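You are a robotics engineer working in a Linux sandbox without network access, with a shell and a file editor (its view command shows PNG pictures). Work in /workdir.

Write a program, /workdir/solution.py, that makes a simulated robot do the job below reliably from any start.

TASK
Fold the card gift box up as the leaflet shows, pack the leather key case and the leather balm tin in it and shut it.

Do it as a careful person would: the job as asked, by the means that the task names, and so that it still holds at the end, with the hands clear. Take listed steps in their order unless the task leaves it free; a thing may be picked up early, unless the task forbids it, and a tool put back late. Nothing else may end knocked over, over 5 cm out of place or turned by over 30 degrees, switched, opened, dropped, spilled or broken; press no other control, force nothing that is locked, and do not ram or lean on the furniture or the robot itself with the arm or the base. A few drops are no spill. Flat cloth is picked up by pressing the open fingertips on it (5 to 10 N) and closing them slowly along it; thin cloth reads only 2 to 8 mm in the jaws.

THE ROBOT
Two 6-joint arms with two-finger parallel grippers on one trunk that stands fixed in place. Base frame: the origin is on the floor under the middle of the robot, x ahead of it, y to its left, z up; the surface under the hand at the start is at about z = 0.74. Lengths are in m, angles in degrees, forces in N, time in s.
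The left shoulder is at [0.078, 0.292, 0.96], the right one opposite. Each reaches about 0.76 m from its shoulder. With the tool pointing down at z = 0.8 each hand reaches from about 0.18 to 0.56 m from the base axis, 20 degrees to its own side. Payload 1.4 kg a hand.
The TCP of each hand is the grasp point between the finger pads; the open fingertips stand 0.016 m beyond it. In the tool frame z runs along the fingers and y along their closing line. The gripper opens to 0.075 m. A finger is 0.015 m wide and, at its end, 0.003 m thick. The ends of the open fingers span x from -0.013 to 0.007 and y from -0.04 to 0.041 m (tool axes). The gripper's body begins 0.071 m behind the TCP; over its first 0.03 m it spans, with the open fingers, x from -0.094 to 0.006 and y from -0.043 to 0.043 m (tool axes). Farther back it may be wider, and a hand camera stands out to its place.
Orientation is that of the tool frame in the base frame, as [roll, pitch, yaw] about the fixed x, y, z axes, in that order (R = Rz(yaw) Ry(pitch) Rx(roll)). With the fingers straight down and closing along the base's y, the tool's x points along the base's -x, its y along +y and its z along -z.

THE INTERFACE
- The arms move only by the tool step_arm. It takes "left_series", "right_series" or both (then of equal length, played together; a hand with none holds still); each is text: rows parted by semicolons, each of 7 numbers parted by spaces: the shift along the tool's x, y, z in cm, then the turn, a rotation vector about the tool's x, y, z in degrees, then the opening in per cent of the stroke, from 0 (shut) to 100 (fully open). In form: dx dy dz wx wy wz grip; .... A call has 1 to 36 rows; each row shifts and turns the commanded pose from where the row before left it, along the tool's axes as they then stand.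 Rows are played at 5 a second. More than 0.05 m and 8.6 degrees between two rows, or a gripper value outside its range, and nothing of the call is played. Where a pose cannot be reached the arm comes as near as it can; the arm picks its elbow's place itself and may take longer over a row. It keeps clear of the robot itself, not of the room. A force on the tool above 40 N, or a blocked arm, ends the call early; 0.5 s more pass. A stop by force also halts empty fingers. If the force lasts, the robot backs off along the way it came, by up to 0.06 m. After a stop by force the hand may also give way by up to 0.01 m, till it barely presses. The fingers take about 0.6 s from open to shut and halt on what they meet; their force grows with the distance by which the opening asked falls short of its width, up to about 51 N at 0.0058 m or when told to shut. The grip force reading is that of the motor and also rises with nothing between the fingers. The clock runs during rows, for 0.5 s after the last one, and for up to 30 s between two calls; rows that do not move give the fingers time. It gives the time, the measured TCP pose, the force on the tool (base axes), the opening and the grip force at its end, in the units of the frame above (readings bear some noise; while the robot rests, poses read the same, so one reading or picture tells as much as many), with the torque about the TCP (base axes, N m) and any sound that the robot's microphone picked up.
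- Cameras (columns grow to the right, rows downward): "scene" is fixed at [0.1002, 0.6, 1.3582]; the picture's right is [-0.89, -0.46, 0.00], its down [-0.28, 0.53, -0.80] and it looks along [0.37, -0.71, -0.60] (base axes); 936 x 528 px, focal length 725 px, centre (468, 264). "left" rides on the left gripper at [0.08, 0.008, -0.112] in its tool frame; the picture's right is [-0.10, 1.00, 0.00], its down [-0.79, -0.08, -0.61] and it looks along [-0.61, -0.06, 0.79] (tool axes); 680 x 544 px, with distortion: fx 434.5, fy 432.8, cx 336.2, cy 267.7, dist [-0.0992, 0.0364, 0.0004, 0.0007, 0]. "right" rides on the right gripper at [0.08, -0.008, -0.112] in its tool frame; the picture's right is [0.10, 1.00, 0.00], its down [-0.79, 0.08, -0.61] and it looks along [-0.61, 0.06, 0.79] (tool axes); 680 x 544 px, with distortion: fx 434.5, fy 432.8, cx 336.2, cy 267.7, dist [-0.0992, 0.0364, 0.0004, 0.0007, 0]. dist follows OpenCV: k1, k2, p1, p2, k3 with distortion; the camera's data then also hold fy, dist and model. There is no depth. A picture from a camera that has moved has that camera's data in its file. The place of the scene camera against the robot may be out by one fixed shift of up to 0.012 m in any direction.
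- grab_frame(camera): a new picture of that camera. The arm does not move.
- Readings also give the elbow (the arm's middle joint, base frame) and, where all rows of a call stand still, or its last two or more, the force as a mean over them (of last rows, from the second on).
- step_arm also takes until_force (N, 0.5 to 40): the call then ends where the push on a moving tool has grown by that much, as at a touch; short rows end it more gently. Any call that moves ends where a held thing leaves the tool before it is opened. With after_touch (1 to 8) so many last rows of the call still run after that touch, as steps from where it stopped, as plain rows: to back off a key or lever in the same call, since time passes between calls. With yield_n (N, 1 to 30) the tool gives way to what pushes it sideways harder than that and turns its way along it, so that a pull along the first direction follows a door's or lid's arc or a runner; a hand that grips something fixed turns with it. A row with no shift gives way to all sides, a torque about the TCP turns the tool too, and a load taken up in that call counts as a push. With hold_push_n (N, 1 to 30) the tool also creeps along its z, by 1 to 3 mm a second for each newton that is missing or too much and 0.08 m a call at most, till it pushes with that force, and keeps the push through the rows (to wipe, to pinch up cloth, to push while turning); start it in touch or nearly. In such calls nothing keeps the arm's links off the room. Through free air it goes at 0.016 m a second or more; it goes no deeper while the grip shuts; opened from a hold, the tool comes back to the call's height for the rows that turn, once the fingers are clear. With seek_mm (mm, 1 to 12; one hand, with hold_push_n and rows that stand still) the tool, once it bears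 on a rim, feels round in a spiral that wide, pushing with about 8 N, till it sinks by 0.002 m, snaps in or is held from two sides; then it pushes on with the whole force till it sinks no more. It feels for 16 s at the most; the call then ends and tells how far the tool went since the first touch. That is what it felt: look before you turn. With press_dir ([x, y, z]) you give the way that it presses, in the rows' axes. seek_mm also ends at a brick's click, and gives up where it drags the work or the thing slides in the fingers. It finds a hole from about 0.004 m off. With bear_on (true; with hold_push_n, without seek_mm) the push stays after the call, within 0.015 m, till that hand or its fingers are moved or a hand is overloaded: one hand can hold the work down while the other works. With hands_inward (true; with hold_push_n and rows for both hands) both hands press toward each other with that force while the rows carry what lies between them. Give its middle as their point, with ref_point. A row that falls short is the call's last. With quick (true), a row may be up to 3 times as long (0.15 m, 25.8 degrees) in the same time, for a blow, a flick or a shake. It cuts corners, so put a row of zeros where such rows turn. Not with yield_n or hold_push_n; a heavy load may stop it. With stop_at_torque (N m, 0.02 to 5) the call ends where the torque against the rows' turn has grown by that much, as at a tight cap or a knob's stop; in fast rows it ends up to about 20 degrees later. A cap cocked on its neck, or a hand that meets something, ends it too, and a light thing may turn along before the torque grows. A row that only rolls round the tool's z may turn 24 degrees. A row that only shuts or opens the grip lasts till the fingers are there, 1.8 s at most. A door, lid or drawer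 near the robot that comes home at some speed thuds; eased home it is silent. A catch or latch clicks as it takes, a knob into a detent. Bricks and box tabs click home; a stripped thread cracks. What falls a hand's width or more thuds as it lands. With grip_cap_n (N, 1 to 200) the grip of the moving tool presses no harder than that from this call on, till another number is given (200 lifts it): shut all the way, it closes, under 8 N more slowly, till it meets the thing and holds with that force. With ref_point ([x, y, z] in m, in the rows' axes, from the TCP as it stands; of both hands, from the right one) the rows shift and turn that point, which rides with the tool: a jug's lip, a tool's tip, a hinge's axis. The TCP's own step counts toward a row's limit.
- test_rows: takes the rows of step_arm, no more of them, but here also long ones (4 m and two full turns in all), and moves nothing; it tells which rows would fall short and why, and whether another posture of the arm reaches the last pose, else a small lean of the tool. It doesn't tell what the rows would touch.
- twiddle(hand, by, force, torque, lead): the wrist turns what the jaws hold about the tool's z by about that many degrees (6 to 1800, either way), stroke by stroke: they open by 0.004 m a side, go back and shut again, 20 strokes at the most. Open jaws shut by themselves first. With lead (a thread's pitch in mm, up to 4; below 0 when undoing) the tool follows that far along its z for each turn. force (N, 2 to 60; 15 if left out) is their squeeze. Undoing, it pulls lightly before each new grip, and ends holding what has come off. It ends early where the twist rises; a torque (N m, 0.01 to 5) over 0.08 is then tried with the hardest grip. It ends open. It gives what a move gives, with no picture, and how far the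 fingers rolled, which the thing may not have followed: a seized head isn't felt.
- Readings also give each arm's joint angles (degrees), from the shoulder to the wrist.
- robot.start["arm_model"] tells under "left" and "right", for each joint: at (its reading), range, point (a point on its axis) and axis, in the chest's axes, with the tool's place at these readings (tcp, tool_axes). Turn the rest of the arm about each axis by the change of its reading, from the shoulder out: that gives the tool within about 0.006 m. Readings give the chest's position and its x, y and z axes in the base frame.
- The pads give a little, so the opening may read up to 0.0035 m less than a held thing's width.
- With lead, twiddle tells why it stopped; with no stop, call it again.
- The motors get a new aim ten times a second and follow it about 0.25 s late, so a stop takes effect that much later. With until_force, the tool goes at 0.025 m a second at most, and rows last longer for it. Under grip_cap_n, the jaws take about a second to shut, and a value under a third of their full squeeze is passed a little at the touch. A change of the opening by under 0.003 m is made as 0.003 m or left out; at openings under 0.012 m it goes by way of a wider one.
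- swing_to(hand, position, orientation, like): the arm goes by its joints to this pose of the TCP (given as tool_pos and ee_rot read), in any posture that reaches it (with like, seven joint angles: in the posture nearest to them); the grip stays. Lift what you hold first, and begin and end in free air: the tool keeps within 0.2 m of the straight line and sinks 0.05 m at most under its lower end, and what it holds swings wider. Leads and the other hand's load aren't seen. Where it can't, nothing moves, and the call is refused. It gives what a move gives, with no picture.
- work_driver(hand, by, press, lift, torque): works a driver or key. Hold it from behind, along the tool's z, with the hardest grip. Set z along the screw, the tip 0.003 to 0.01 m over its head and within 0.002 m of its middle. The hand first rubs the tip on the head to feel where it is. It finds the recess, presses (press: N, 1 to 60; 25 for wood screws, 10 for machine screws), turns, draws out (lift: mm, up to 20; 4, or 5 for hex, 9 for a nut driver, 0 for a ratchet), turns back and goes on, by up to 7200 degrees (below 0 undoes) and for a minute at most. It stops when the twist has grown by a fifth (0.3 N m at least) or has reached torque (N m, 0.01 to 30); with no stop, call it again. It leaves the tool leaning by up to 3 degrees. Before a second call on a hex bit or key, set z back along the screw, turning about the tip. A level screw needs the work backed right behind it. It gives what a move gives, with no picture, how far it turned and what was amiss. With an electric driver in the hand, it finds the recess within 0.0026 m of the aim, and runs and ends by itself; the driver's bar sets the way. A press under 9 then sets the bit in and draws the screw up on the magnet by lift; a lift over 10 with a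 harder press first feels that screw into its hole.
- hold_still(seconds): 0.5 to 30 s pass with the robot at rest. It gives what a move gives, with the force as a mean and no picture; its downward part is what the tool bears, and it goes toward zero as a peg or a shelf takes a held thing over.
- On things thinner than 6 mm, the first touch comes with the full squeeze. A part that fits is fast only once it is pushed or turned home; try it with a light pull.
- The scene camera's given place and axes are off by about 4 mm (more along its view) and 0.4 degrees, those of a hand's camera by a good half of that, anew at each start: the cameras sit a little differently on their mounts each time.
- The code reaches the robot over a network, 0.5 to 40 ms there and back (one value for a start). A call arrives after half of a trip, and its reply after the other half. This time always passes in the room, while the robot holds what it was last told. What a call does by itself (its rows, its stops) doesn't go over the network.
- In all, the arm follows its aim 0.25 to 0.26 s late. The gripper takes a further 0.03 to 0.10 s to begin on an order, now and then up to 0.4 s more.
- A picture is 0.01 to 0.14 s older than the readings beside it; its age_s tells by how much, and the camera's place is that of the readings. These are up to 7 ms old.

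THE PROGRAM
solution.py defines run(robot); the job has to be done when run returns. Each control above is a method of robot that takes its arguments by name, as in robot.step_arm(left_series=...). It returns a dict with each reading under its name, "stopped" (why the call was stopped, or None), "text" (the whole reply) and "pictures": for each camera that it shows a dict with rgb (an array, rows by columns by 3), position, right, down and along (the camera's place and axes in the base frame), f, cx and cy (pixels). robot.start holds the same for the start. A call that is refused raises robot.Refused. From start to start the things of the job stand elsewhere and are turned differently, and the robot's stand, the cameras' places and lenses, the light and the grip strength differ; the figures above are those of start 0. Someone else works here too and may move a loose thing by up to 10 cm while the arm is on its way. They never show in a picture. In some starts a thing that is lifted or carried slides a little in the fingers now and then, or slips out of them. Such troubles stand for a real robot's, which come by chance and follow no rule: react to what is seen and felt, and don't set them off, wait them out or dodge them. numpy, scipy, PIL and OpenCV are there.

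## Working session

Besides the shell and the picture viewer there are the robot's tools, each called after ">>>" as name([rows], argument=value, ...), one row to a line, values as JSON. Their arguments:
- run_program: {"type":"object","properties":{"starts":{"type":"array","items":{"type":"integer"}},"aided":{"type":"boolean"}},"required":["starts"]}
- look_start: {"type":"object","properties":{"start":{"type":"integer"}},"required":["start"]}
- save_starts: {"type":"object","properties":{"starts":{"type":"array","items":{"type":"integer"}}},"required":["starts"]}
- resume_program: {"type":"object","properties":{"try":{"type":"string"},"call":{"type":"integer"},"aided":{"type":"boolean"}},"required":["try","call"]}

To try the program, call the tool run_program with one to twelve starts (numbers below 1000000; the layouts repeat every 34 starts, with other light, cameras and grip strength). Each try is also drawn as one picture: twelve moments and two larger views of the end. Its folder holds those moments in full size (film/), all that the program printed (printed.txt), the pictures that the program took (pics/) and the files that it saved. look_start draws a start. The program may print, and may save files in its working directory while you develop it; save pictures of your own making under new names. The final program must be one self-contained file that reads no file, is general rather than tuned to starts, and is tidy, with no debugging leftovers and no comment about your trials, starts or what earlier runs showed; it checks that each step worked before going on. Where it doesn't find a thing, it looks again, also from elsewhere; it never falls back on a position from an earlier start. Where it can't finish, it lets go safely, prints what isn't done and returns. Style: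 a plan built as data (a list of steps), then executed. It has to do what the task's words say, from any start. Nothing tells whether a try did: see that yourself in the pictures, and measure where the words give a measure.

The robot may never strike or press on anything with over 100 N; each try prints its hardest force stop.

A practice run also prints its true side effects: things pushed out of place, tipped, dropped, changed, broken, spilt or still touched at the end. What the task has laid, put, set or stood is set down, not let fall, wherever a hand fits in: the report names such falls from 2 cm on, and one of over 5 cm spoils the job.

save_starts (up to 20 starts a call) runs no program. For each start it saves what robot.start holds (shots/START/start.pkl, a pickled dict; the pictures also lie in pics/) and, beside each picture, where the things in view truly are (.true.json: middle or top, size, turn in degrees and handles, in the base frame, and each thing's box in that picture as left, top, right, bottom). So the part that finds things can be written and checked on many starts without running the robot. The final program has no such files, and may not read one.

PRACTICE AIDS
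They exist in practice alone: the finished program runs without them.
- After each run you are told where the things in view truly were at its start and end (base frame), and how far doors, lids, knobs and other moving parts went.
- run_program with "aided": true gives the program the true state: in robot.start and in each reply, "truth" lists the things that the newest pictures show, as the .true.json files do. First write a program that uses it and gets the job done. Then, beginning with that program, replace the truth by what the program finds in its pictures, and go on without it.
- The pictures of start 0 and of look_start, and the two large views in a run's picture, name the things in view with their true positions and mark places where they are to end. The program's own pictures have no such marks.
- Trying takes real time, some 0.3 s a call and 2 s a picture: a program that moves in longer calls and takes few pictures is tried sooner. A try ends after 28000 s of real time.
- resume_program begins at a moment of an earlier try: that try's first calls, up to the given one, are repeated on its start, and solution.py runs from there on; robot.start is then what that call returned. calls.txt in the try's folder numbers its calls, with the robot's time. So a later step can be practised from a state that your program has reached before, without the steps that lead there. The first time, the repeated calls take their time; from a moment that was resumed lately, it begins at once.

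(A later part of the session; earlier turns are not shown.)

```bash
cd /workdir && sed -n 1,420p src/h_job.py
```

```text
# ---------------------------------------------------------------- the job

# Where the middle of the panel that the box rests on lies for a piece of work.
# x counts from the line along which work is done; inside is the least that it keeps from the table's edge.
Lie = namedtuple('Lie', 'x y yaw inside resting', defaults=['base'])
CLEAR = 45.0            # how far a hand draws back to be clear of a wall


def require(condition, complaint):
    if not condition:
        raise Failure(complaint)


class Job(Bench):

    # ------------------------------------------------------------ moving the box

    @property
    def line(self):
        """How far ahead work is done: in good reach and short of the leaflet."""
        leaflet = carry(self.table.leaflet, [(0, LEAFLET_WIDTH / 2, 0), (0, -LEAFLET_WIDTH / 2, 0)])[:, 0].min()
        return min(400, leaflet - 175)

    def off_leaflet(self, box):
        lack = max(15 - to_leaflet(self.table, box.corners()).min(), 0)
        return box.at(pose(-lack / cos(LEAFLET_LEAN) * self.table.leaflet[:3, 0]) @ box.place)

    def lying(self, lie):
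        x = max(self.line + lie.x, self.table.near + lie.inside)
        place = box_at(x, lie.y, lie.yaw) @ shift(y=-MIDDLES[lie.resting])
        return self.off_leaflet(self.box.at(place, lie.resting))

    def take_wall(self, arm, name, how):
        T = by_wall(self.box, name, how)
        self.rig.play(self.travel(arm, T @ shift(z=-CLEAR), 50).to(T, step=14).to(gap=0, rows=4), grip_cap_n=SQUEEZE)
        require(1 < arm.gap < 13, 'the %s hand has missed the wall' % arm.side)

    def carry_box(self, arm, path):
        """Slides and tips the box, which the hand holds, through the lies of a path."""
        way, held = Way(arm), inv(self.box.panels()['base']) @ arm.aim.pose
        level = abs(path[-1].panels()['base'][2, 2] - self.box.panels()['base'][2, 2]) < 0.01
        for box in path[1:]:
            way.add(box.panels()['base'] @ held, push=-1.5 * Z * level)
        self.box = path[-1]
        self.rig.play(way.wait(2), carrying=True)

    def let_go(self, arm):
        self.rig.play(Way(arm).to(push=0 * Z, rows=2).wait(3, 45).to(arm.aim.pose @ shift(z=-CLEAR)))

    def path_to(self, lie):
        """The lies on the way to one; before a wide turn the box is drawn into good reach."""
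        stops = [self.box, self.lying(lie)]
        if abs(wrap(lie.yaw - yaw_of(self.box.place))) > 60:
            stops.insert(1, self.lying(lie._replace(yaw=yaw_of(self.box.place), inside=55)))
        return [self.box] + [self.off_leaflet(box) for leg in zip(stops, stops[1:]) for box in lies_between(*leg)]

    def stretch(self, arm, grip, path):
        """Up to which lie of a path the hand can take the box, if it holds a wall so."""
        last = 0
        for k, box in enumerate(path):
            T = by_wall(box, *grip)
            clear = self.room(arm, T @ shift(z=-CLEAR)) > 4
            if self.room(arm, T) < 8 or not (clear or k):
                break
            last = k if clear else last
        return last

    def bring(self, lie, slack=25.0):
        """Takes the box by an upright wall and moves it, in as many goes as the reach asks, till it lies so."""
        walls = ['front'] if self.box.angles['inner'] > 60 else [name for name in SIDES if self.box.angles[name] > 70]
        options = [(arm, (name, how)) for how in ways_across((0, 12, -12, 24, 36), (0, 15, -15, 35, -35))
                   for name in walls if fits_in(name, how) for arm in (self.left, self.right)]
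        for _ in range(6):
            goal = self.lying(lie)
            short = (goal.middle - self.box.middle)[0] * (self.box.middle[0] < self.table.near + lie.inside)
            if lies_near(self.box, goal, slack) and short < 8:
                return
            path, last = self.path_to(lie), 0
            for option in options:
                if last < len(path) - 1 and self.stretch(*option, path) > last:
                    (arm, grip), last = option, self.stretch(*option, path)
            require(last, 'no hand reaches a wall')
            self.park(self.other(arm))
            self.take_wall(arm, *grip)
            self.carry_box(arm, path[:last + 1])
            self.let_go(arm)
            if last < len(path) - 1:
                self.inspect(arm)
        raise Failure('the box does not get to its place')

    def stances(self, arm, spot):
        home = homeward(arm, carry(self.box.place, (*spot, 0)))
        return [(spot, home + by, dip) for dip in (0, 12, 24, 36) for by in (0, 30, -30, 60, -60, 90, -90)]

    def pin(self, arm, stances, beside, force):
        """Pins the card to the table with shut fingertips, clear of the poses that the other hand will take."""
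        stance = self.choose(arm, stances, lambda stance: [standing(self.box, *stance) @ shift(z=-back)
                                                           for back in (0, 75)], beside)
        T = standing(self.box, *stance)
        self.rig.play(self.travel(arm, T @ shift(z=-75), 0).to(pose(8 * Z) @ T, step=20))
        self.rig.settle(arm, within=2)
        self.rig.play(Way(arm).to(T, rows=2).to(push=-force * Z, rows=3))

    def unpin(self, arm):
        self.rig.play(Way(arm).to(push=0 * Z, rows=3).to(arm.aim.pose @ shift(z=-75)))

    def drag(self, arm, run):
        """Slides the flat blank along under the open fingertips."""
        stances = [stance for spot in ((0, 0), (0, 90), (0, -90), (0, 180)) for stance in self.stances(arm, spot)]
        stance = self.choose(arm, sorted(stances, key=lambda stance: stance[2]), lambda stance: [
            pose(by) @ standing(self.box, *stance) for by in (0 * run, run)])
        T = standing(self.box, *stance)
        self.park(self.other(arm))
        self.rig.play(self.travel(arm, pose(12 * Z) @ T, STROKE).to(T, rows=2).to(push=-12 * Z, rows=3)
                      .to(push=3.5 * unit(run) - 12 * Z, rows=2).by(run, step=12).wait(1))
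        lack = np.clip((arm.aim.pose - arm.pose)[:3, 3] @ unit(run), 0, 35)
        self.rig.play(Way(arm).by(lack * unit(run), step=12).wait(1))
        arm.stay()
        self.rig.play(Way(arm).add(push=-8 * Z).to(push=0 * Z, rows=3).by(30 * Z))
        self.box = self.box.at(pose(run) @ self.box.place)

    # ------------------------------------------------------------ the sides, the wings and the flap

    def prise(self, arm, name, how):
        """Pins the parent with one finger and rolls the panel's edge up with the other, so that it stays a little raised."""
        def rolled(roll, gap, lift=0.0):
            T = at_crease(frame, how, roll, -back + (gap / 2 + 1) * cos(roll), (gap / 2 + 1) * sin(roll) + lift)
            pinned, push = carry(frame, (how[2], -back + 12 * (roll < 0), 0)) - T[:3, 3], -frame[:3, 1:3] @ (2, (26, 22)[self.attempt % 2])
            return T, np.r_[push, np.cross(pinned, push)]

        frame, length, angle = self.box.crease(name), length_of(name), self.box.angles[name]
        back = min(STROKE - 10 - length, 16)
        wide, above = back + length + 10, 6 + length * sin(angle)
        self.rig.play(self.travel(arm, rolled(-2.3, wide, above + 19)[0], wide).to(rolled(-2.3, wide, above)[0], step=8))
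        self.rig.settle(arm)
        T, push = rolled(-2.3, wide)
        self.rig.play(Way(arm).to(T, step=4).to(push=push, rows=3).wait(2))
        for _ in range(2):
            T, push = rolled(-2.3, back + length * cos(angle))
            self.rig.play(Way(arm).to(T, 0, push, rows=3).wait(3), grip_cap_n=13)
            if arm.gap < length - 4:
                break
            back = np.clip(arm.gap - length * cos(angle), 1, 22)
            way, wide = Way(arm), min(back + length + 8, STROKE)
            for roll in steps(-2.3, 20, 4):
                T, push = rolled(roll, back * cos(roll) + np.sqrt(length**2 - (back * sin(roll))**2))
                way.add(T, 0, push)
            self.rig.play(way.wait(6))
            if arm.gap < length - 8:
                break
            angle = 0.45 * (angle + 27)
            way = Way(arm)
            for roll in (20, 20, 15, 9, 3, -2.3):
                T, push = rolled(roll, wide)
                way.add(T, wide, push)
            self.rig.play(way.wait(1))
        self.rig.play(Way(arm).to(gap=arm.gap + 6, push=0 * Z, rows=4).by(30 * Z), grip_cap_n=SQUEEZE)
        self.box = self.box.bent({name: angle})

    def stand_up(self, arm, name, how):
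        """Shuts the fingers on a raised panel: its edge stays on the outer finger while the inner one climbs it."""
        def astride(bent, lift=0.0):
            climbed = length - bite / sin(min(bent, max(angle, 65)))
            gap = (length - climbed) * cos(bent)
            return at_crease(frame, how, 0, climbed * cos(bent) + gap / 2, climbed * sin(bent) + lift), gap

        frame, length, angle = self.box.crease(name), length_of(name), self.box.angles[name]
        bite = length * sin(min(angle, 18))
        T, gap = astride(angle)
        self.rig.play(self.travel(arm, astride(angle, bite + 12)[0], min(gap + 28, STROKE)))
        self.rig.settle(arm, within=1.5)
        way = Way(arm).to(T, step=8).to(push=-8 * frame[:3, 2] * (angle < 19), rows=2).to(gap=gap, rows=2)
        for bent in np.geomspace(angle, 90, 17)[1:]:
            T, gap = astride(bent)
            way.add(T, max(gap - 5, 0), -7 * frame[:3, 2])
        self.rig.play(way.to(gap=0, rows=2).to(push=-3 * frame[:3, 2], rows=2).wait(3))
        require(1 < arm.gap < 10, 'the %s has not come up' % name)

    def overbend(self, arm, name, how, peak):
        """Holds an upright panel so far over that it springs back to where it is wanted.

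        Tells whether the fingers held it far enough from the crease to get there.
        """
        frame, length, rest = self.box.crease(name), length_of(name), max(KEPT * peak, 87)
        grip = np.clip(carry(inv(frame), arm.pose[:3, 3])[2], length - 24, length - 8)
        way = Way(arm).to(by_faces(frame, how, 90, grip), rows=2).wait(2)
        for bent in steps(90, peak + 2, 6):
            way.add(*bending(frame, how, bent, peak, grip, length))
        self.rig.play(way.wait(2))
        self.rig.rest(5)
        way = Way(arm)
        for bent in steps(peak + 2, rest, 6):
            way.add(*bending(frame, how, bent, peak, grip, length)[:2], -2 * frame[:3, 2])
        self.rig.play(way.wait(1).to(gap=45, push=0 * Z, rows=3).to(by_faces(frame, how, rest, length + 15)))
        self.box = self.box.bent({name: KEPT * peak})
        return grip > 26.5

    def ways_to_fold(self, box, name):
        """The ways to set the fingers across a crease in which the inner one has the table well under it."""
        return [how for how in ways_across((10, 0, 20, -10, 30), (0,) if name.startswith('wing') else (0, 25, -25))
                if carry(box.crease(name), (how[2], -16, 0))[0] > self.table.near + 22]

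    def fold_up(self, arm, name, peak):
        """Folds a side, a wing or the flap up where the box lies."""
        def grip():
            return self.choose(arm, self.ways_to_fold(self.box, name), lambda how: folding(self.box, name, how, peak))

        heading = yaw_of(self.box.crease(name)) + grip()[0]
        self.inspect(arm, [name], heading, 6)
        for _ in range(3):
            if self.box.angles[name] < 14.5:
                self.prise(arm, name, grip())
                felt = self.box.angles[name]
                self.inspect(arm, [name], heading, 6)
                self.box = self.box.bent({name: max(self.box.angles[name], felt - (5 if name in SIDES else 2))})
        require(self.box.angles[name] > 11, 'the edge of the %s does not lift' % name)
        for _ in range(2):
            how = grip()
            self.stand_up(arm, name, how)
            well_held = self.overbend(arm, name, how, peak)
            self.inspect(arm, [name], heading)
            if well_held and self.box.angles[name] > KEPT * peak - 9:
                return
        raise Failure('the %s has sprung back' % name)

    def handiest_side(self, box, peak):
        """The hand and the side that are best for each other as the blank lies, and the room that they have."""
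        rooms = {(arm, name): self.roomiest(arm, self.ways_to_fold(box, name)[:18],
                                            lambda how: folding(box, name, how, peak), enough=20)[1]
                 for arm in (self.right, self.left) for name in SIDES}
        best = max(rooms, key=lambda pair: min(rooms[pair], 20))
        return *best, rooms[best]

    def fold_first_side(self, peak):
        """Drags the blank to where a hand has room to fold one of its sides, and folds that."""
        raised = [name for name in SIDES if self.box.angles[name] > 20]
        arm, name, room = self.handiest_side(self.box, peak)
        for _ in range(0 if raised else 5):
            if room > 12:
                break
            x, y = self.box.place[:2, 3]
            line = max(self.line, self.table.near + 92)
            runs = sorted((np.array([line + dx - x, to - y, 0]) for dx in (30, 0, -30) for to in range(-200, 61, 65)), key=norm)
            boxes = (self.off_leaflet(self.box.at(pose(run) @ self.box.place)) for run in runs)
            goal = next((box for box in boxes if self.handiest_side(box, peak)[2] >= 20), None)
            require(goal, 'there is no room to fold a side')
            arm = self.handiest_side(goal, peak)[0]
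            self.drag(arm, (goal.place - self.box.place)[:3, 3])
            self.hover(arm, carry(self.box.place, (0, 30, 0)), height=180)
            if not self.look(arm, [self.box], (30, 5), {}):
                self.relocate((), arm)
            arm, name, room = self.handiest_side(self.box, peak)
        self.fold_side(arm, (raised or [name])[0], peak)

    def fold_side(self, arm, name, peak):
        self.fold_up(arm, name, peak)
        self.box = self.box.bent({'front ear' + name[-1]: -10, 'back ear' + name[-1]: -10})

    def fold_second_side(self, lie, peak):
        self.bring(lie)
        self.fold_side(self.right, min(SIDES, key=self.box.angles.get), peak)

    def fold_on_lid(self, side, name, lie, peak):
        self.bring(lie, 35)
        self.fold_up(self.rig.arms[side], name, peak)

    # ------------------------------------------------------------ the ears

    def turn_ear(self, arm, name, how, peak):
        angle, rest = self.box.angles[name], KEPT * peak
        self.rig.play(self.travel(arm, by_top_edge(self.box, name, how, angle, CLEAR), 36))
        self.rig.settle(arm)
        self.rig.play(Way(arm).to(by_top_edge(self.box, name, how, angle), step=12).to(gap=0, rows=4))
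        require(1 < arm.gap < 7, 'the %s is not between the fingers' % name)
        way = Way(arm)
        for bent in steps(angle, peak, 8):
            way.add(by_top_edge(self.box, name, how, bent))
        self.rig.play(way.wait(2))
        self.rig.rest(5)
        way = Way(arm)
        for bent in steps(peak, rest, 8):
            way.add(by_top_edge(self.box, name, how, bent))
        self.rig.play(way.to(gap=30, rows=3).to(by_top_edge(self.box, name, how, rest, CLEAR), step=15))
        self.box = self.box.bent({name: rest})

    def turn_ears(self, side, ears, lie, spots, peak):
        """One hand pins the blank at one of the spots while the other turns two ears in."""
        def poses(name, how):
            return [by_top_edge(self.box, name, how, *at) for at in ((-10, CLEAR), (50, 0), (92, CLEAR), (peak, 0))]

        arm = self.rig.arms[side]
        self.bring(lie)
        self.inspect(arm, SIDES + ears * (self.attempt > 0), doubt=5)
        grips = {name: self.choose(arm, ways_across((0, 10, -10, 20, -20, 30)), lambda how: poses(name, how))
                 for name in ears if self.box.angles[name] < 78}
        holder = self.other(arm)
        self.pin(holder, [stance for spot in spots for stance in self.stances(holder, spot)],
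                 [arm.aim.pose] + [T for name, how in grips.items() for T in poses(name, how)], 16)
        for name, how in grips.items():
            self.turn_ear(arm, name, how, peak)
        self.unpin(holder)
        self.inspect(arm, ears)
        require(min(self.box.angles[name] for name in ears) > 75, 'an ear has sprung back')

    # ------------------------------------------------------------ the front wall

    @property
    def tabs_home(self):
        return self.rig.heard.count('click') >= 2

    def raise_front(self, lie):
        """One hand lifts the box so that the other gets under the front wall, then holds it down while that is raised."""
        arm, holder = self.left, self.right
        if self.box.angles['front'] > 28:
            return
        self.bring(lie, 70)
        self.inspect(holder)
        goal = self.lying(lie)
        how = self.choose(arm, ways_across((0, 10, 20, -10), (50, 25, 0)),
                          lambda how: [rolling(goal, how, front, 0)[0] for front in (0, 40, 75)])
        holds = [held for held in ways_across((0, 12, -12, 24), (0, 15, 30)) if fits_in('side-', held)]
        held = self.choose(holder, holds, lambda held: [
            pose(lift * Z) @ by_wall(box, 'side-', held) for box in (self.box, goal) for lift in (0, 50)],
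            [rolling(goal, how, 75, 10)[0]])
        self.take_wall(holder, 'side-', held)
        self.carry_box(holder, self.path_to(lie))
        under, outward = rolling(self.box, how, 0, 0)[0], -self.box.place[:3, 1]
        self.rig.play(Way(holder).by(50 * Z, push=0 * Z, step=15), self.travel(arm, pose(25 * outward + 8 * Z) @ under, 0),
                      carrying=True)
        self.rig.settle(arm)
        self.rig.play(Way(arm).to(pose(20 * outward) @ under, push=-1 * Z, rows=2).to(under, step=8).wait(1))
        self.rig.play(Way(holder).by(-50 * Z, step=12).to(push=-14 * Z, rows=3).wait(1))
        way = Way(arm)
        for front in steps(8, 75, 4.5):
            way.add(*rolling(self.box, how, front, 10))
        self.rig.play(way.wait(1))
        self.rig.rest(3)
        way = Way(arm)
        for front in steps(75, 40, 8):
            way.add(rolling(self.box, how, front, 0, (75 - front) / 2)[0], push=0 * Z)
        self.rig.play(way.to(way.last.pose @ shift(z=-70)))
        self.let_go(holder)
        self.box = self.box.bent({'front': 39})
        self.inspect(arm, ['front'])
        require(self.box.angles['front'] > 25, 'the front wall has not come up')

    def roll_over(self, arm, how):
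        """Pushes the front wall upright, rolls its upper part inward and shuts the fingers on both."""
        front, over = self.box.angles['front'], min(self.box.angles['top'] + self.box.angles['inner'], 95)
        frame, (T, gap, _) = self.box.crease('front'), rolling(self.box, how, front, over, 18)
        way = self.travel(arm, T @ shift(z=-70), gap).to(T, step=20).to(rolling(self.box, how, front, over)[0], step=8)
        for angle in steps(front, 90, 7):
            way.add(*rolling(self.box, how, angle, max(over, 5)))
        self.rig.play(way.wait(1))
        for start, end in ((max(over, 5), 100), (100, 125), (125, 150)):
            way = Way(arm)
            for angle in steps(start, end, 5):
                way.add(*rolling(self.box, how, 90, angle))
            self.box = self.box.bent({'front': 52, 'top': 0.3 * end, 'inner': 0.25 * end})
            self.rig.play(way.wait(1))
        require(arm.lack < 22, 'the fingers do not get down beside the wall')
        way = Way(arm).to(at_crease(frame, how, 0, -16, 5), 36, -1 * Z, rows=3).wait(3)
        for gap in (30, 24, 18, 12):
            way.to(at_crease(frame, how, 0, 2 - gap / 2, 5), gap, rows=2).wait(2)
        self.box = self.box.bent({'top': 45, 'inner': 65})
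        self.rig.play(way)

    def draw_down(self, arm, how):
        """Pinches the double wall and strokes down it, which draws the tabs into their slots."""
        frame = self.box.crease('front')
        for strokes in range(4):
            self.rig.play(Way(arm).wait(6, 0), grip_cap_n=28)
            if arm.gap > 11:
                arm.stay()
                self.rig.play(Way(arm).wait(3, arm.gap + 6).wait(6, 0), grip_cap_n=SQUEEZE)
            require(6 < arm.gap < 13, 'the inner wall is not between the fingers')
            if self.tabs_home or strokes == 3:
                break
            height = carry(inv(frame), arm.pose[:3, 3])[2]
            way = Way(arm).to(at_crease(frame, how, 0, -2.5, max(height - 11, 6)), push=-14 * Z, rows=3)
            self.rig.play(way.to(push=-29 * Z, rows=10).wait(6))
            self.rig.play(Way(arm).to(push=-12 * Z, rows=3).wait(4, 14).to(push=0 * Z, rows=3)
                          .to(at_crease(frame, how, 0, -3.5, 25), rows=3).wait(2))
        self.rig.play(Way(arm).to(gap=30, push=0 * Z, rows=4).by(75 * Z), grip_cap_n=SQUEEZE)

    def roll_front(self):
        """One hand pins the base while the other rolls the front wall over the ears, till its tabs hold it."""
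        arm, holder = self.left, self.right
        if self.attempt:
            self.inspect(arm, FRONT, alike=[ROLLED_IN])
        else:
            self.rig.heard = ''
        if self.box.angles['front'] < 75:
            how = self.choose(arm, ways_across((10, 0, 20, -10)), lambda how: [
                rolling(self.box, how, *angles)[0] for angles in ((40, 0), (90, 0), (90, 60), (90, 120), (90, 150))])
            self.rig.play(self.travel(arm, pose(-90 * self.box.place[:3, 1]) @ rolling(self.box, how, 90, 0)[0]))
            self.pin(holder, [((0, 49), yaw_of(self.box.place) + 90 + by, dip) for dip in (42, 38, 45) for by in (0, 8, -8)],
                     [rolling(self.box, how, 90, 150)[0]], 26)
            self.roll_over(arm, how)
            self.draw_down(arm, how)
            self.unpin(holder)
            self.inspect(arm, ['front'], alike=[ROLLED_IN])
        require(self.box.angles['front'] > 75, 'the front wall has sprung open')
        self.box = self.box.bent(ROLLED_IN)

    def lock_front(self):
        """Presses the front wall's tabs home; while they have not clicked, it first strokes down the wall again."""
        arm, frame = self.left, self.box.crease('front')
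        if not self.tabs_home:
            how = self.choose(arm, ways_across((10, 0, 20)), lambda how: [at_crease(frame, how, 0, -7, up) for up in (6, 80)])
            self.rig.play(self.travel(arm, at_crease(frame, how, 0, -7, 70), 44).to(at_crease(frame, how, 0, -7, 18), step=12))
            self.draw_down(arm, how)
            self.inspect(arm)
            frame = self.box.crease('front')
        for along in (0, 45, -45):
            how = self.choose(arm, ways_across((0, 10, 20), [along]), lambda how: [at_crease(frame, how, 0, -4.5, 54)])
            T = at_crease(frame, how, 0, -4.5, 54)
            self.rig.play(self.travel(arm, pose(12 * Z) @ T, 0).wait(2))
            self.rig.settle(arm)
            self.rig.play(Way(arm).to(T, rows=3).to(push=-28 * Z, rows=10).wait(3).to(push=0 * Z, rows=4).by(40 * Z))
```

```bash
cd /workdir && sed -n 420,729p src/h_job.py
```

```text
            self.rig.play(Way(arm).to(T, rows=3).to(push=-28 * Z, rows=10).wait(3).to(push=0 * Z, rows=4).by(40 * Z))
            if self.tabs_home:
                return
        raise Failure('the tabs have not clicked home')

    # ------------------------------------------------------------ the back wall

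    def raise_back(self, lie, then):
        """One hand rocks the box forward, the other backs the wall while the box comes down again."""
        def rocked(share, back=None):
            tilt = turn(X, 50 * (1 - share), np.array([0, -68, -CARD / 2]))
            return level.at(level.place @ tilt).bent({'back': 92 * share if back is None else back})

        holder, arm = self.left, self.right
        if self.box.angles['back'] > 33:
            return
        self.inspect(holder)
        level = self.lying(lie)
        how = self.choose(arm, ways_across((0, 10, -10, 20, -20)), lambda how: [
            behind_wall(box, how) @ shift(z=-back) for box, back in (
                (rocked(0), 190), (rocked(0), 0), (rocked(1), 0), (rocked(1, 53), 0), (rocked(1, 53), 160))])
        self.box = self.box.bent({'back': BACK_RESTS})
        tipped = self.lying(then)
        holds = [held for held in ways_across((0, 12, -12, 24), (0, 30, -30)) if fits_in('front', held)]
        held = self.choose(holder, holds, lambda held: [
            by_wall(box, 'front', held) @ shift(z=-back)
            for box, back in ((self.box, CLEAR), (level, 0), (rocked(0), 0), (tipped, 0), (tipped, CLEAR))])
        self.box = self.box.bent({'back': level.angles['back']})
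        self.take_wall(holder, 'front', held)
        self.carry_box(holder, self.path_to(lie))
        way, behind = Way(holder), behind_wall(rocked(0), how, 12)
        for share in steps(1, 0, 0.1):
            way.add(by_wall(rocked(share, 0), 'front', held), push=-2 * Z)
        self.rig.play(way, self.travel(arm, behind @ shift(z=-190), 0), carrying=True)
        self.rig.play(Way(arm).to(behind))
        self.rig.settle(holder, arm, within=2)
        holding, pushing = Way(holder), Way(arm)
        for share in steps(0, 1, 0.045):
            box = rocked(share)
            push = 6 * share * box.panels()['back'][:3, 2]
            holding.add(by_wall(box, 'front', held), push=-push - (2 + 6 * share) * Z)
            pushing.add(behind_wall(box, how), push=push)
        self.rig.play(holding.wait(1), pushing.wait(1))
        self.rig.rest(5)
        way = Way(arm)
        for back in steps(90, 53, 7):
            way.add(behind_wall(rocked(1, back), how, (90 - back) / 4), push=0 * Z)
        self.rig.play(way.to(way.last.pose @ shift(z=-160)), Way(holder).to(push=-2 * Z, rows=4))
        self.box = level.bent({'back': BACK_RESTS})
        self.park(arm)
        self.carry_box(holder, self.path_to(then))
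        self.let_go(holder)
        self.inspect(arm, ['back'], doubt=8)
        require(self.box.angles['back'] > 30, 'the back wall has not stayed up')

    def stand(self, lie):
        self.inspect(self.left, ['back'], doubt=5)
        self.bring(lie)
        self.inspect(self.left, ['back'], doubt=5)
        require(self.box.resting == 'base', 'the box does not stand on its base')

    # ------------------------------------------------------------ the key case and the tin

    def clearance(self, name, T, gap=STROKE):
        """How far the fingertips of a hand that takes one thing stay from the other."""
        tips = np.vstack([filled(carry(T, finger)) for finger in hand_parts('left', gap)[:2]])
        return min([to_thing(other, place, tips[tips[:, 2] < TABLE + 26]).min(initial=99)
                    for other, place in self.things.items() if other != name], default=99)

    def grips_on(self, name, dips, rolls=(0,), askews=(0,)):
        """The ways to take a thing in which the fingers stay clear of the other one."""
        askews = (0, 30, -30, 60, -60, 90) if name == 'balm tin' else askews
        grips = [(askew + flip, dip, roll) for dip in dips for roll in rolls for askew in askews for flip in (0, 180)]
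        return [how for how in grips if self.clearance(name, around(self.things[name], how)) > 6]

    def take(self, name, how):
        arm, place = self.left, self.things[name]
        self.rig.play(self.travel(arm, around(place, how, 35), STROKE))
        self.rig.settle(arm, within=1.5)
        self.rig.play(Way(arm).to(around(place, how), step=10).wait(1))
        require(arm.lack < 9, 'a finger has landed on the %s' % name)
        self.rig.play(Way(arm).to(gap=0, rows=6), grip_cap_n=25)
        require(abs(arm.gap - THINGS[name].width) < 9, 'the %s is not between the fingers' % name)

    def put_aside(self, name, x):
        """Slides a thing to the left, out of the way of the box; over the other one it is lifted."""
        arm, start = self.left, self.find(name)
        if start[1, 3] > 340 and abs(start[0, 3] - self.table.near) > 45:
            return
        others = [(other, place) for other, place in self.things.items() if other != name]

        def free(place, margin):
            outline = carry(place, block(*np.outer(THINGS[name][:2], np.linspace(-0.5, 0.5, 5)), [0]))
            return all(to_thing(*other, outline).min() > margin for other in others)

        x, y = max(340, self.table.near + 55) + x, np.clip(self.table.left - 55, 345, 375)
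        goals = [on_table(x + by, y, 0 if name == 'key case' else yaw_of(start)) for by in (0, 30, 60, 100, 150)]
        goal = next((goal for goal in goals if free(goal, 18)), goals[-1])
        grips = self.grips_on(name, (0, 15, -15, 30, 40), (0, 10, -10), (0, 15, -15, 28, -28))

        def ends(option):
            (askew, dip, roll), end = option
            square = 180 * round(askew / 180) if name == 'key case' else askew
            return around(start, (askew, dip, roll)), around(goal @ turn(Z, end), (square, dip, roll))

        option = self.choose(arm, [(how, end) for how in grips for end in (0, 180, 25, -25, 155, -155)], ends)
        self.take(name, option[0])
        first, last = ends(option)
        clear = all(free(blend(start, goal @ turn(Z, 180 * round(wrap(yaw_of(start) - yaw_of(goal)) / 180)), share), 12)
                    for share in steps(0.15, 1, 0.1))
        lift = (3 if clear else 28) * Z
        self.things[name] = goal @ turn(Z, option[1])
        self.rig.play(Way(arm).by(lift, step=10).swing(pose(lift) @ last, step=20).to(last, step=10).wait(2), carrying=True)
        self.rig.play(Way(arm).to(gap=STROKE, rows=3).by(50 * Z), grip_cap_n=SQUEEZE)
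        require(self.find(name)[1, 3] > 320, 'the %s has not come along' % name)

    def is_packed(self, name):
        x, y, _ = carry(inv(self.box.place), self.things[name][:3, 3])
        return abs(x) < 65 and abs(y) < 45

    def pack(self, name, spot):
        """Lifts a thing over the wall and sets it down on a spot of the base, the key case with its length from front to back."""
        arm = self.left
        start = self.find(name)
        if self.is_packed(name):
            return
        goal = self.box.place @ shift(*spot, CARD / 2)
        grips = self.grips_on(name, (0, 10, 20, 30), askews=(0, 15, -15, 28, -28))

        def poses(option):
            how, end = option
            return [around(start, how), around(start, how, 64), around(goal, (end, *how[1:]), 62), around(goal, (end, *how[1:]))]

        option = self.choose(arm, [(how, end) for how in grips for end in (90, 270)], poses)
        self.take(name, option[0])
        _, lifted, above, down = poses(option)
        self.rig.play(Way(arm).to(lifted, step=20).swing(above, step=30), carrying=True)
        self.things[name] = goal @ turn(Z, 90)
        self.rig.settle(arm, within=1.5)
        self.rig.play(Way(arm).to(pose(5 * Z) @ down, step=15).to(down, push=-2 * Z, rows=3).wait(1), carrying=True)
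        require(arm.lack < 12, 'the %s does not go in' % name)
        self.rig.play(Way(arm).to(gap=arm.gap + 10, push=0 * Z, rows=4).by(85 * Z, step=20), grip_cap_n=SQUEEZE)
        self.find(name, CARD)
        require(self.is_packed(name), 'the %s is not in the box' % name)

    # ------------------------------------------------------------ shutting

    def on_arc(self, arm):
        """How far from the lid's hinge the fingertips are, and how far the lid under them has swung."""
        _, y, z = carry(inv(self.box.place), arm.pose[:3, 3]) - LID_HINGE
        return np.hypot(y, z), bearing(y, z) + 1.5

    def follow_lid(self, arm, radius):
        """Takes the box to have slid with the fingertips that rest on its lid. Returns how far the lid has swung."""
        _, y, z = carry(inv(self.box.place), arm.pose[:3, 3]) - LID_HINGE
        self.box = self.box.at(self.box.place @ shift(y=y + np.sqrt(max(radius**2 - z**2, 0))))
        return self.on_arc(arm)[1]

    def lowering(self, arm, degrees):
        """The hand's aim when the lid under it has swung on by so much."""
        tip = carry(self.box.place @ turn(X, degrees, LID_HINGE) @ inv(self.box.place), arm.aim.pose[:3, 3])
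        return pose(tip, arm.aim.pose[:3, :3])

    def swing_lid(self, arm, how):
        outward, way = -self.box.place[:3, 1], Way(arm)
        for at in steps(BACK_RESTS, AJAR, 7):
            push = np.interp(at, (40, 90, 150), (0, 1.5, 3.5)) * (sin(at) * outward + cos(at) * Z)
            way.add(on_lid(self.box, how, at), push=push)
        self.rig.play(way.wait(2))
        for _ in range(3):
            if self.on_arc(arm)[1] < AJAR - 3:
                self.rig.play(Way(arm).to(self.lowering(arm, min(AJAR - self.on_arc(arm)[1], 8)), rows=2).wait(1))
        require(abs(self.on_arc(arm)[1] - AJAR) < 9, 'the lid does not swing over')
        arm.stay()

    def tuck_flap(self, tucker, how, arm):
        """One hand bends the flap in behind the front wall, while the other presses the lid down till the flap is caught."""
        def lack():
            return (at_flap(self.box, how, swung, TUCKED) - tucker.pose)[:3, 3] @ -outward

        outward, (radius, swung) = -self.box.place[:3, 1], self.on_arc(arm)
        self.rig.play(Way(arm).add(push=0.6 * outward - 4 * Z),
                      Way(tucker).wait(2).to(push=0 * Z, rows=3).to(at_front(self.box, how, -68, 59, 48))
                      .to(at_front(self.box, how, -102, 66, 30)).to(at_flap(self.box, how, swung, 55, 16)))
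        self.rig.settle(tucker, within=1.5)
        swung = self.follow_lid(arm, radius)
        way = Way(tucker).to(at_flap(self.box, how, swung, 55), rows=2)
        for bent in steps(55, TUCKED, 7):
            way.add(at_flap(self.box, how, swung, bent), push=-np.interp(bent, (55, 85), (0, 4.5)) * outward)
        self.rig.play(way.wait(1), Way(arm).wait(2).to(push=2.5 * outward - 6.5 * Z, rows=6))
        for force in (8, 10, 12, 14, 16, 18):
            swung = self.follow_lid(arm, radius)
            for _ in range(2):
                if swung < 163 and lack() > 2.5:
                    self.rig.play(Way(tucker).by(-min(lack(), 8) * outward, rows=2).wait(1))
                    swung = self.follow_lid(arm, radius)
            if swung > 163:
                return radius
            require(lack() < 7, 'the flap does not bend in')
            arm.stay()
            self.rig.play(Way(arm).add(push=2.5 * outward - (force - 2) * Z)
                          .to(self.lowering(arm, 8), push=2.5 * outward - force * Z, rows=4).wait(1))
        require(self.follow_lid(arm, radius) > 161, 'the flap does not go in')
        return radius

    def shut(self):
        """One hand swings the lid over and presses it home; the other pins the box, then tucks the flap in."""
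        tucker, arm = self.left, self.right
        self.inspect(tucker, ['back', 'lid'], doubt=5)
        tuck = self.choose(tucker, ways_across((0, 10, -10, 20)), lambda how: [
            at_front(self.box, how, -62, 54, 45), at_flap(self.box, how, AJAR, 55, 16),
            at_flap(self.box, how, AJAR, TUCKED), at_front(self.box, how, -130, 110, 30)])
        how = self.choose(arm, ways_across((0, 10, -10, 20), (15, 0)), lambda how: [
            on_lid(self.box, how, BACK_RESTS, 20) @ shift(z=-100)] + [on_lid(self.box, how, at) for at in (BACK_RESTS, 90, 150, 180)])
        behind, above = on_lid(self.box, how, BACK_RESTS, 20), at_front(self.box, tuck, -62, 64, 45)
        self.rig.play(self.travel(tucker, above @ shift(z=-60), 0).to(above), self.travel(arm, behind @ shift(z=-100), 0))
        self.rig.settle(tucker)
        self.rig.play(Way(tucker).by(-10 * Z, rows=2).to(push=-16 * Z, rows=3), Way(arm).to(behind))
        self.swing_lid(arm, how)
        radius = self.tuck_flap(tucker, tuck, arm)
        swung = self.follow_lid(arm, radius)
        arm.stay()
        tucker.stay()
        self.rig.play(Way(tucker).wait(1).to(at_front(self.box, tuck, -75, 70, 25), rows=3)
                      .to(at_front(self.box, tuck, -130, 110, 30)),
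                      Way(arm).add(push=-7 * Z).wait(3).to(self.lowering(arm, 182 - swung), push=-11 * Z, rows=5).wait(2))
        self.rig.rest(5)
        self.follow_lid(arm, radius)
        self.rig.play(Way(arm).to(push=0 * Z, rows=5).by(30 * Z, step=8))
        self.box = self.box.bent({'back': 89, 'lid': 92, 'flap': 88})
        self.inspect(tucker, ['back', 'lid'], yaw_of(self.box.place))
        require(self.box.angles['back'] + self.box.angles['lid'] > 172, 'the lid has sprung open')

    # ------------------------------------------------------------ carrying out a plan

    def relieve(self, arm):
        arm.stay()
        arm.trim = np.zeros(6)
        self.rig.play(Way(arm).wait(2))

    def back_off(self, arm):
        way = Way(arm).wait(3, min(arm.gap + 25, STROKE) if arm.gap > 1 else 0)
        if self.box and arm.pose[2, 3] < TABLE + self.box.top:
            backs = np.linspace(60 + 130 * norm(arm.pose[:2, 2]), 0, 6)
            way.to(next((T for T in (arm.pose @ shift(z=-back) for back in backs) if self.room(arm, T) > 0), arm.pose))
        self.rig.play(way, grip_cap_n=SQUEEZE)

    def withdraw(self):
        """Lets go of whatever the hands hold or press, and takes them out of the way."""
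        for arm in (self.right, self.left):
            for act, hand in ((self.relieve, self.other(arm)), (self.relieve, arm), (self.back_off, arm), (self.park, arm)):
                try:
                    act(hand)
                except (Failure, self.rig.robot.Refused) as trouble:
                    print('While letting go: %s' % trouble)

    def carry_out(self, step):
        """Tries a step till it has worked, each time from what then shows. Tells whether it did."""
        for self.attempt in range(ATTEMPTS):
            try:
                if self.attempt and step.act is not Job.survey:
                    self.relocate(step.creases, self.left)
                step.act(self, **step.details)
                return True
            except (Failure, self.rig.robot.Refused) as trouble:
                print('Trying to %s: %s' % (step.what, trouble))
                self.withdraw()
        return False


# ---------------------------------------------------------------- the plan

# creases names those that the step may leave at any angle if it goes wrong.
Step = namedtuple('Step', 'what act details creases', defaults=[{}, ()])
ATTEMPTS = 4
FRONT_EARS, BACK_EARS = ('front ear+', 'front ear-'), ('back ear+', 'back ear-')
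ON_LID = Lie(-10, -60, 143, 92, 'back')

PLAN = [
    Step('find the blank, the leaflet and the things', Job.survey),
    Step('put the balm tin aside', Job.put_aside, dict(name='balm tin', x=0)),
    Step('put the key case aside', Job.put_aside, dict(name='key case', x=105)),
    Step('fold one side up', Job.fold_first_side, dict(peak=149), SIDES),
    Step('fold the other side up', Job.fold_second_side, dict(lie=Lie(0, -30, 137, 90), peak=149), SIDES),
    Step('turn the front ears in', Job.turn_ears, dict(
        side='left', ears=FRONT_EARS, lie=Lie(0, 75, 177, 50), spots=((0, 180), (0, 225), (0, 140)), peak=153), FRONT_EARS),
    Step('turn the back ears in', Job.turn_ears, dict(
        side='right', ears=BACK_EARS, lie=Lie(0, -75, 183, 50), spots=((0, -150), (0, -165)), peak=156), BACK_EARS),
    Step('raise the front wall', Job.raise_front, dict(lie=Lie(5, -30, 180, 60)), ('front',)),
    Step('roll the front wall over the ears', Job.roll_front, {}, ('front',)),
    Step('press its tabs home', Job.lock_front),
    Step('raise the back wall', Job.raise_back, dict(lie=Lie(0, 10, 180, 60), then=ON_LID), ('back',)),
    Step('fold the near wing', Job.fold_on_lid, dict(side='right', name='wing+', lie=ON_LID, peak=160), ('wing+',)),
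    Step('fold the far wing', Job.fold_on_lid, dict(side='right', name='wing-', lie=ON_LID, peak=160), ('wing-',)),
    Step('fold the flap', Job.fold_on_lid, dict(side='left', name='flap', lie=ON_LID, peak=104), ('flap',)),
    Step('stand the box on its base', Job.stand, dict(lie=Lie(0, 20, 180, 80)), ('back',)),
    Step('pack the key case', Job.pack, dict(name='key case', spot=(-36, 3))),
    Step('pack the balm tin', Job.pack, dict(name='balm tin', spot=(30, 3))),
    Step('shut the box', Job.shut, {}, ('back', 'lid')),
]


def run(robot):
    job = Job(robot)
    for number, step in enumerate(PLAN):
        if not job.carry_out(step):
            print('Not done: %s.' % '; '.join(later.what for later in PLAN[number:]))
            return
    job.withdraw()
    print('The box is folded, packed and shut.')
```

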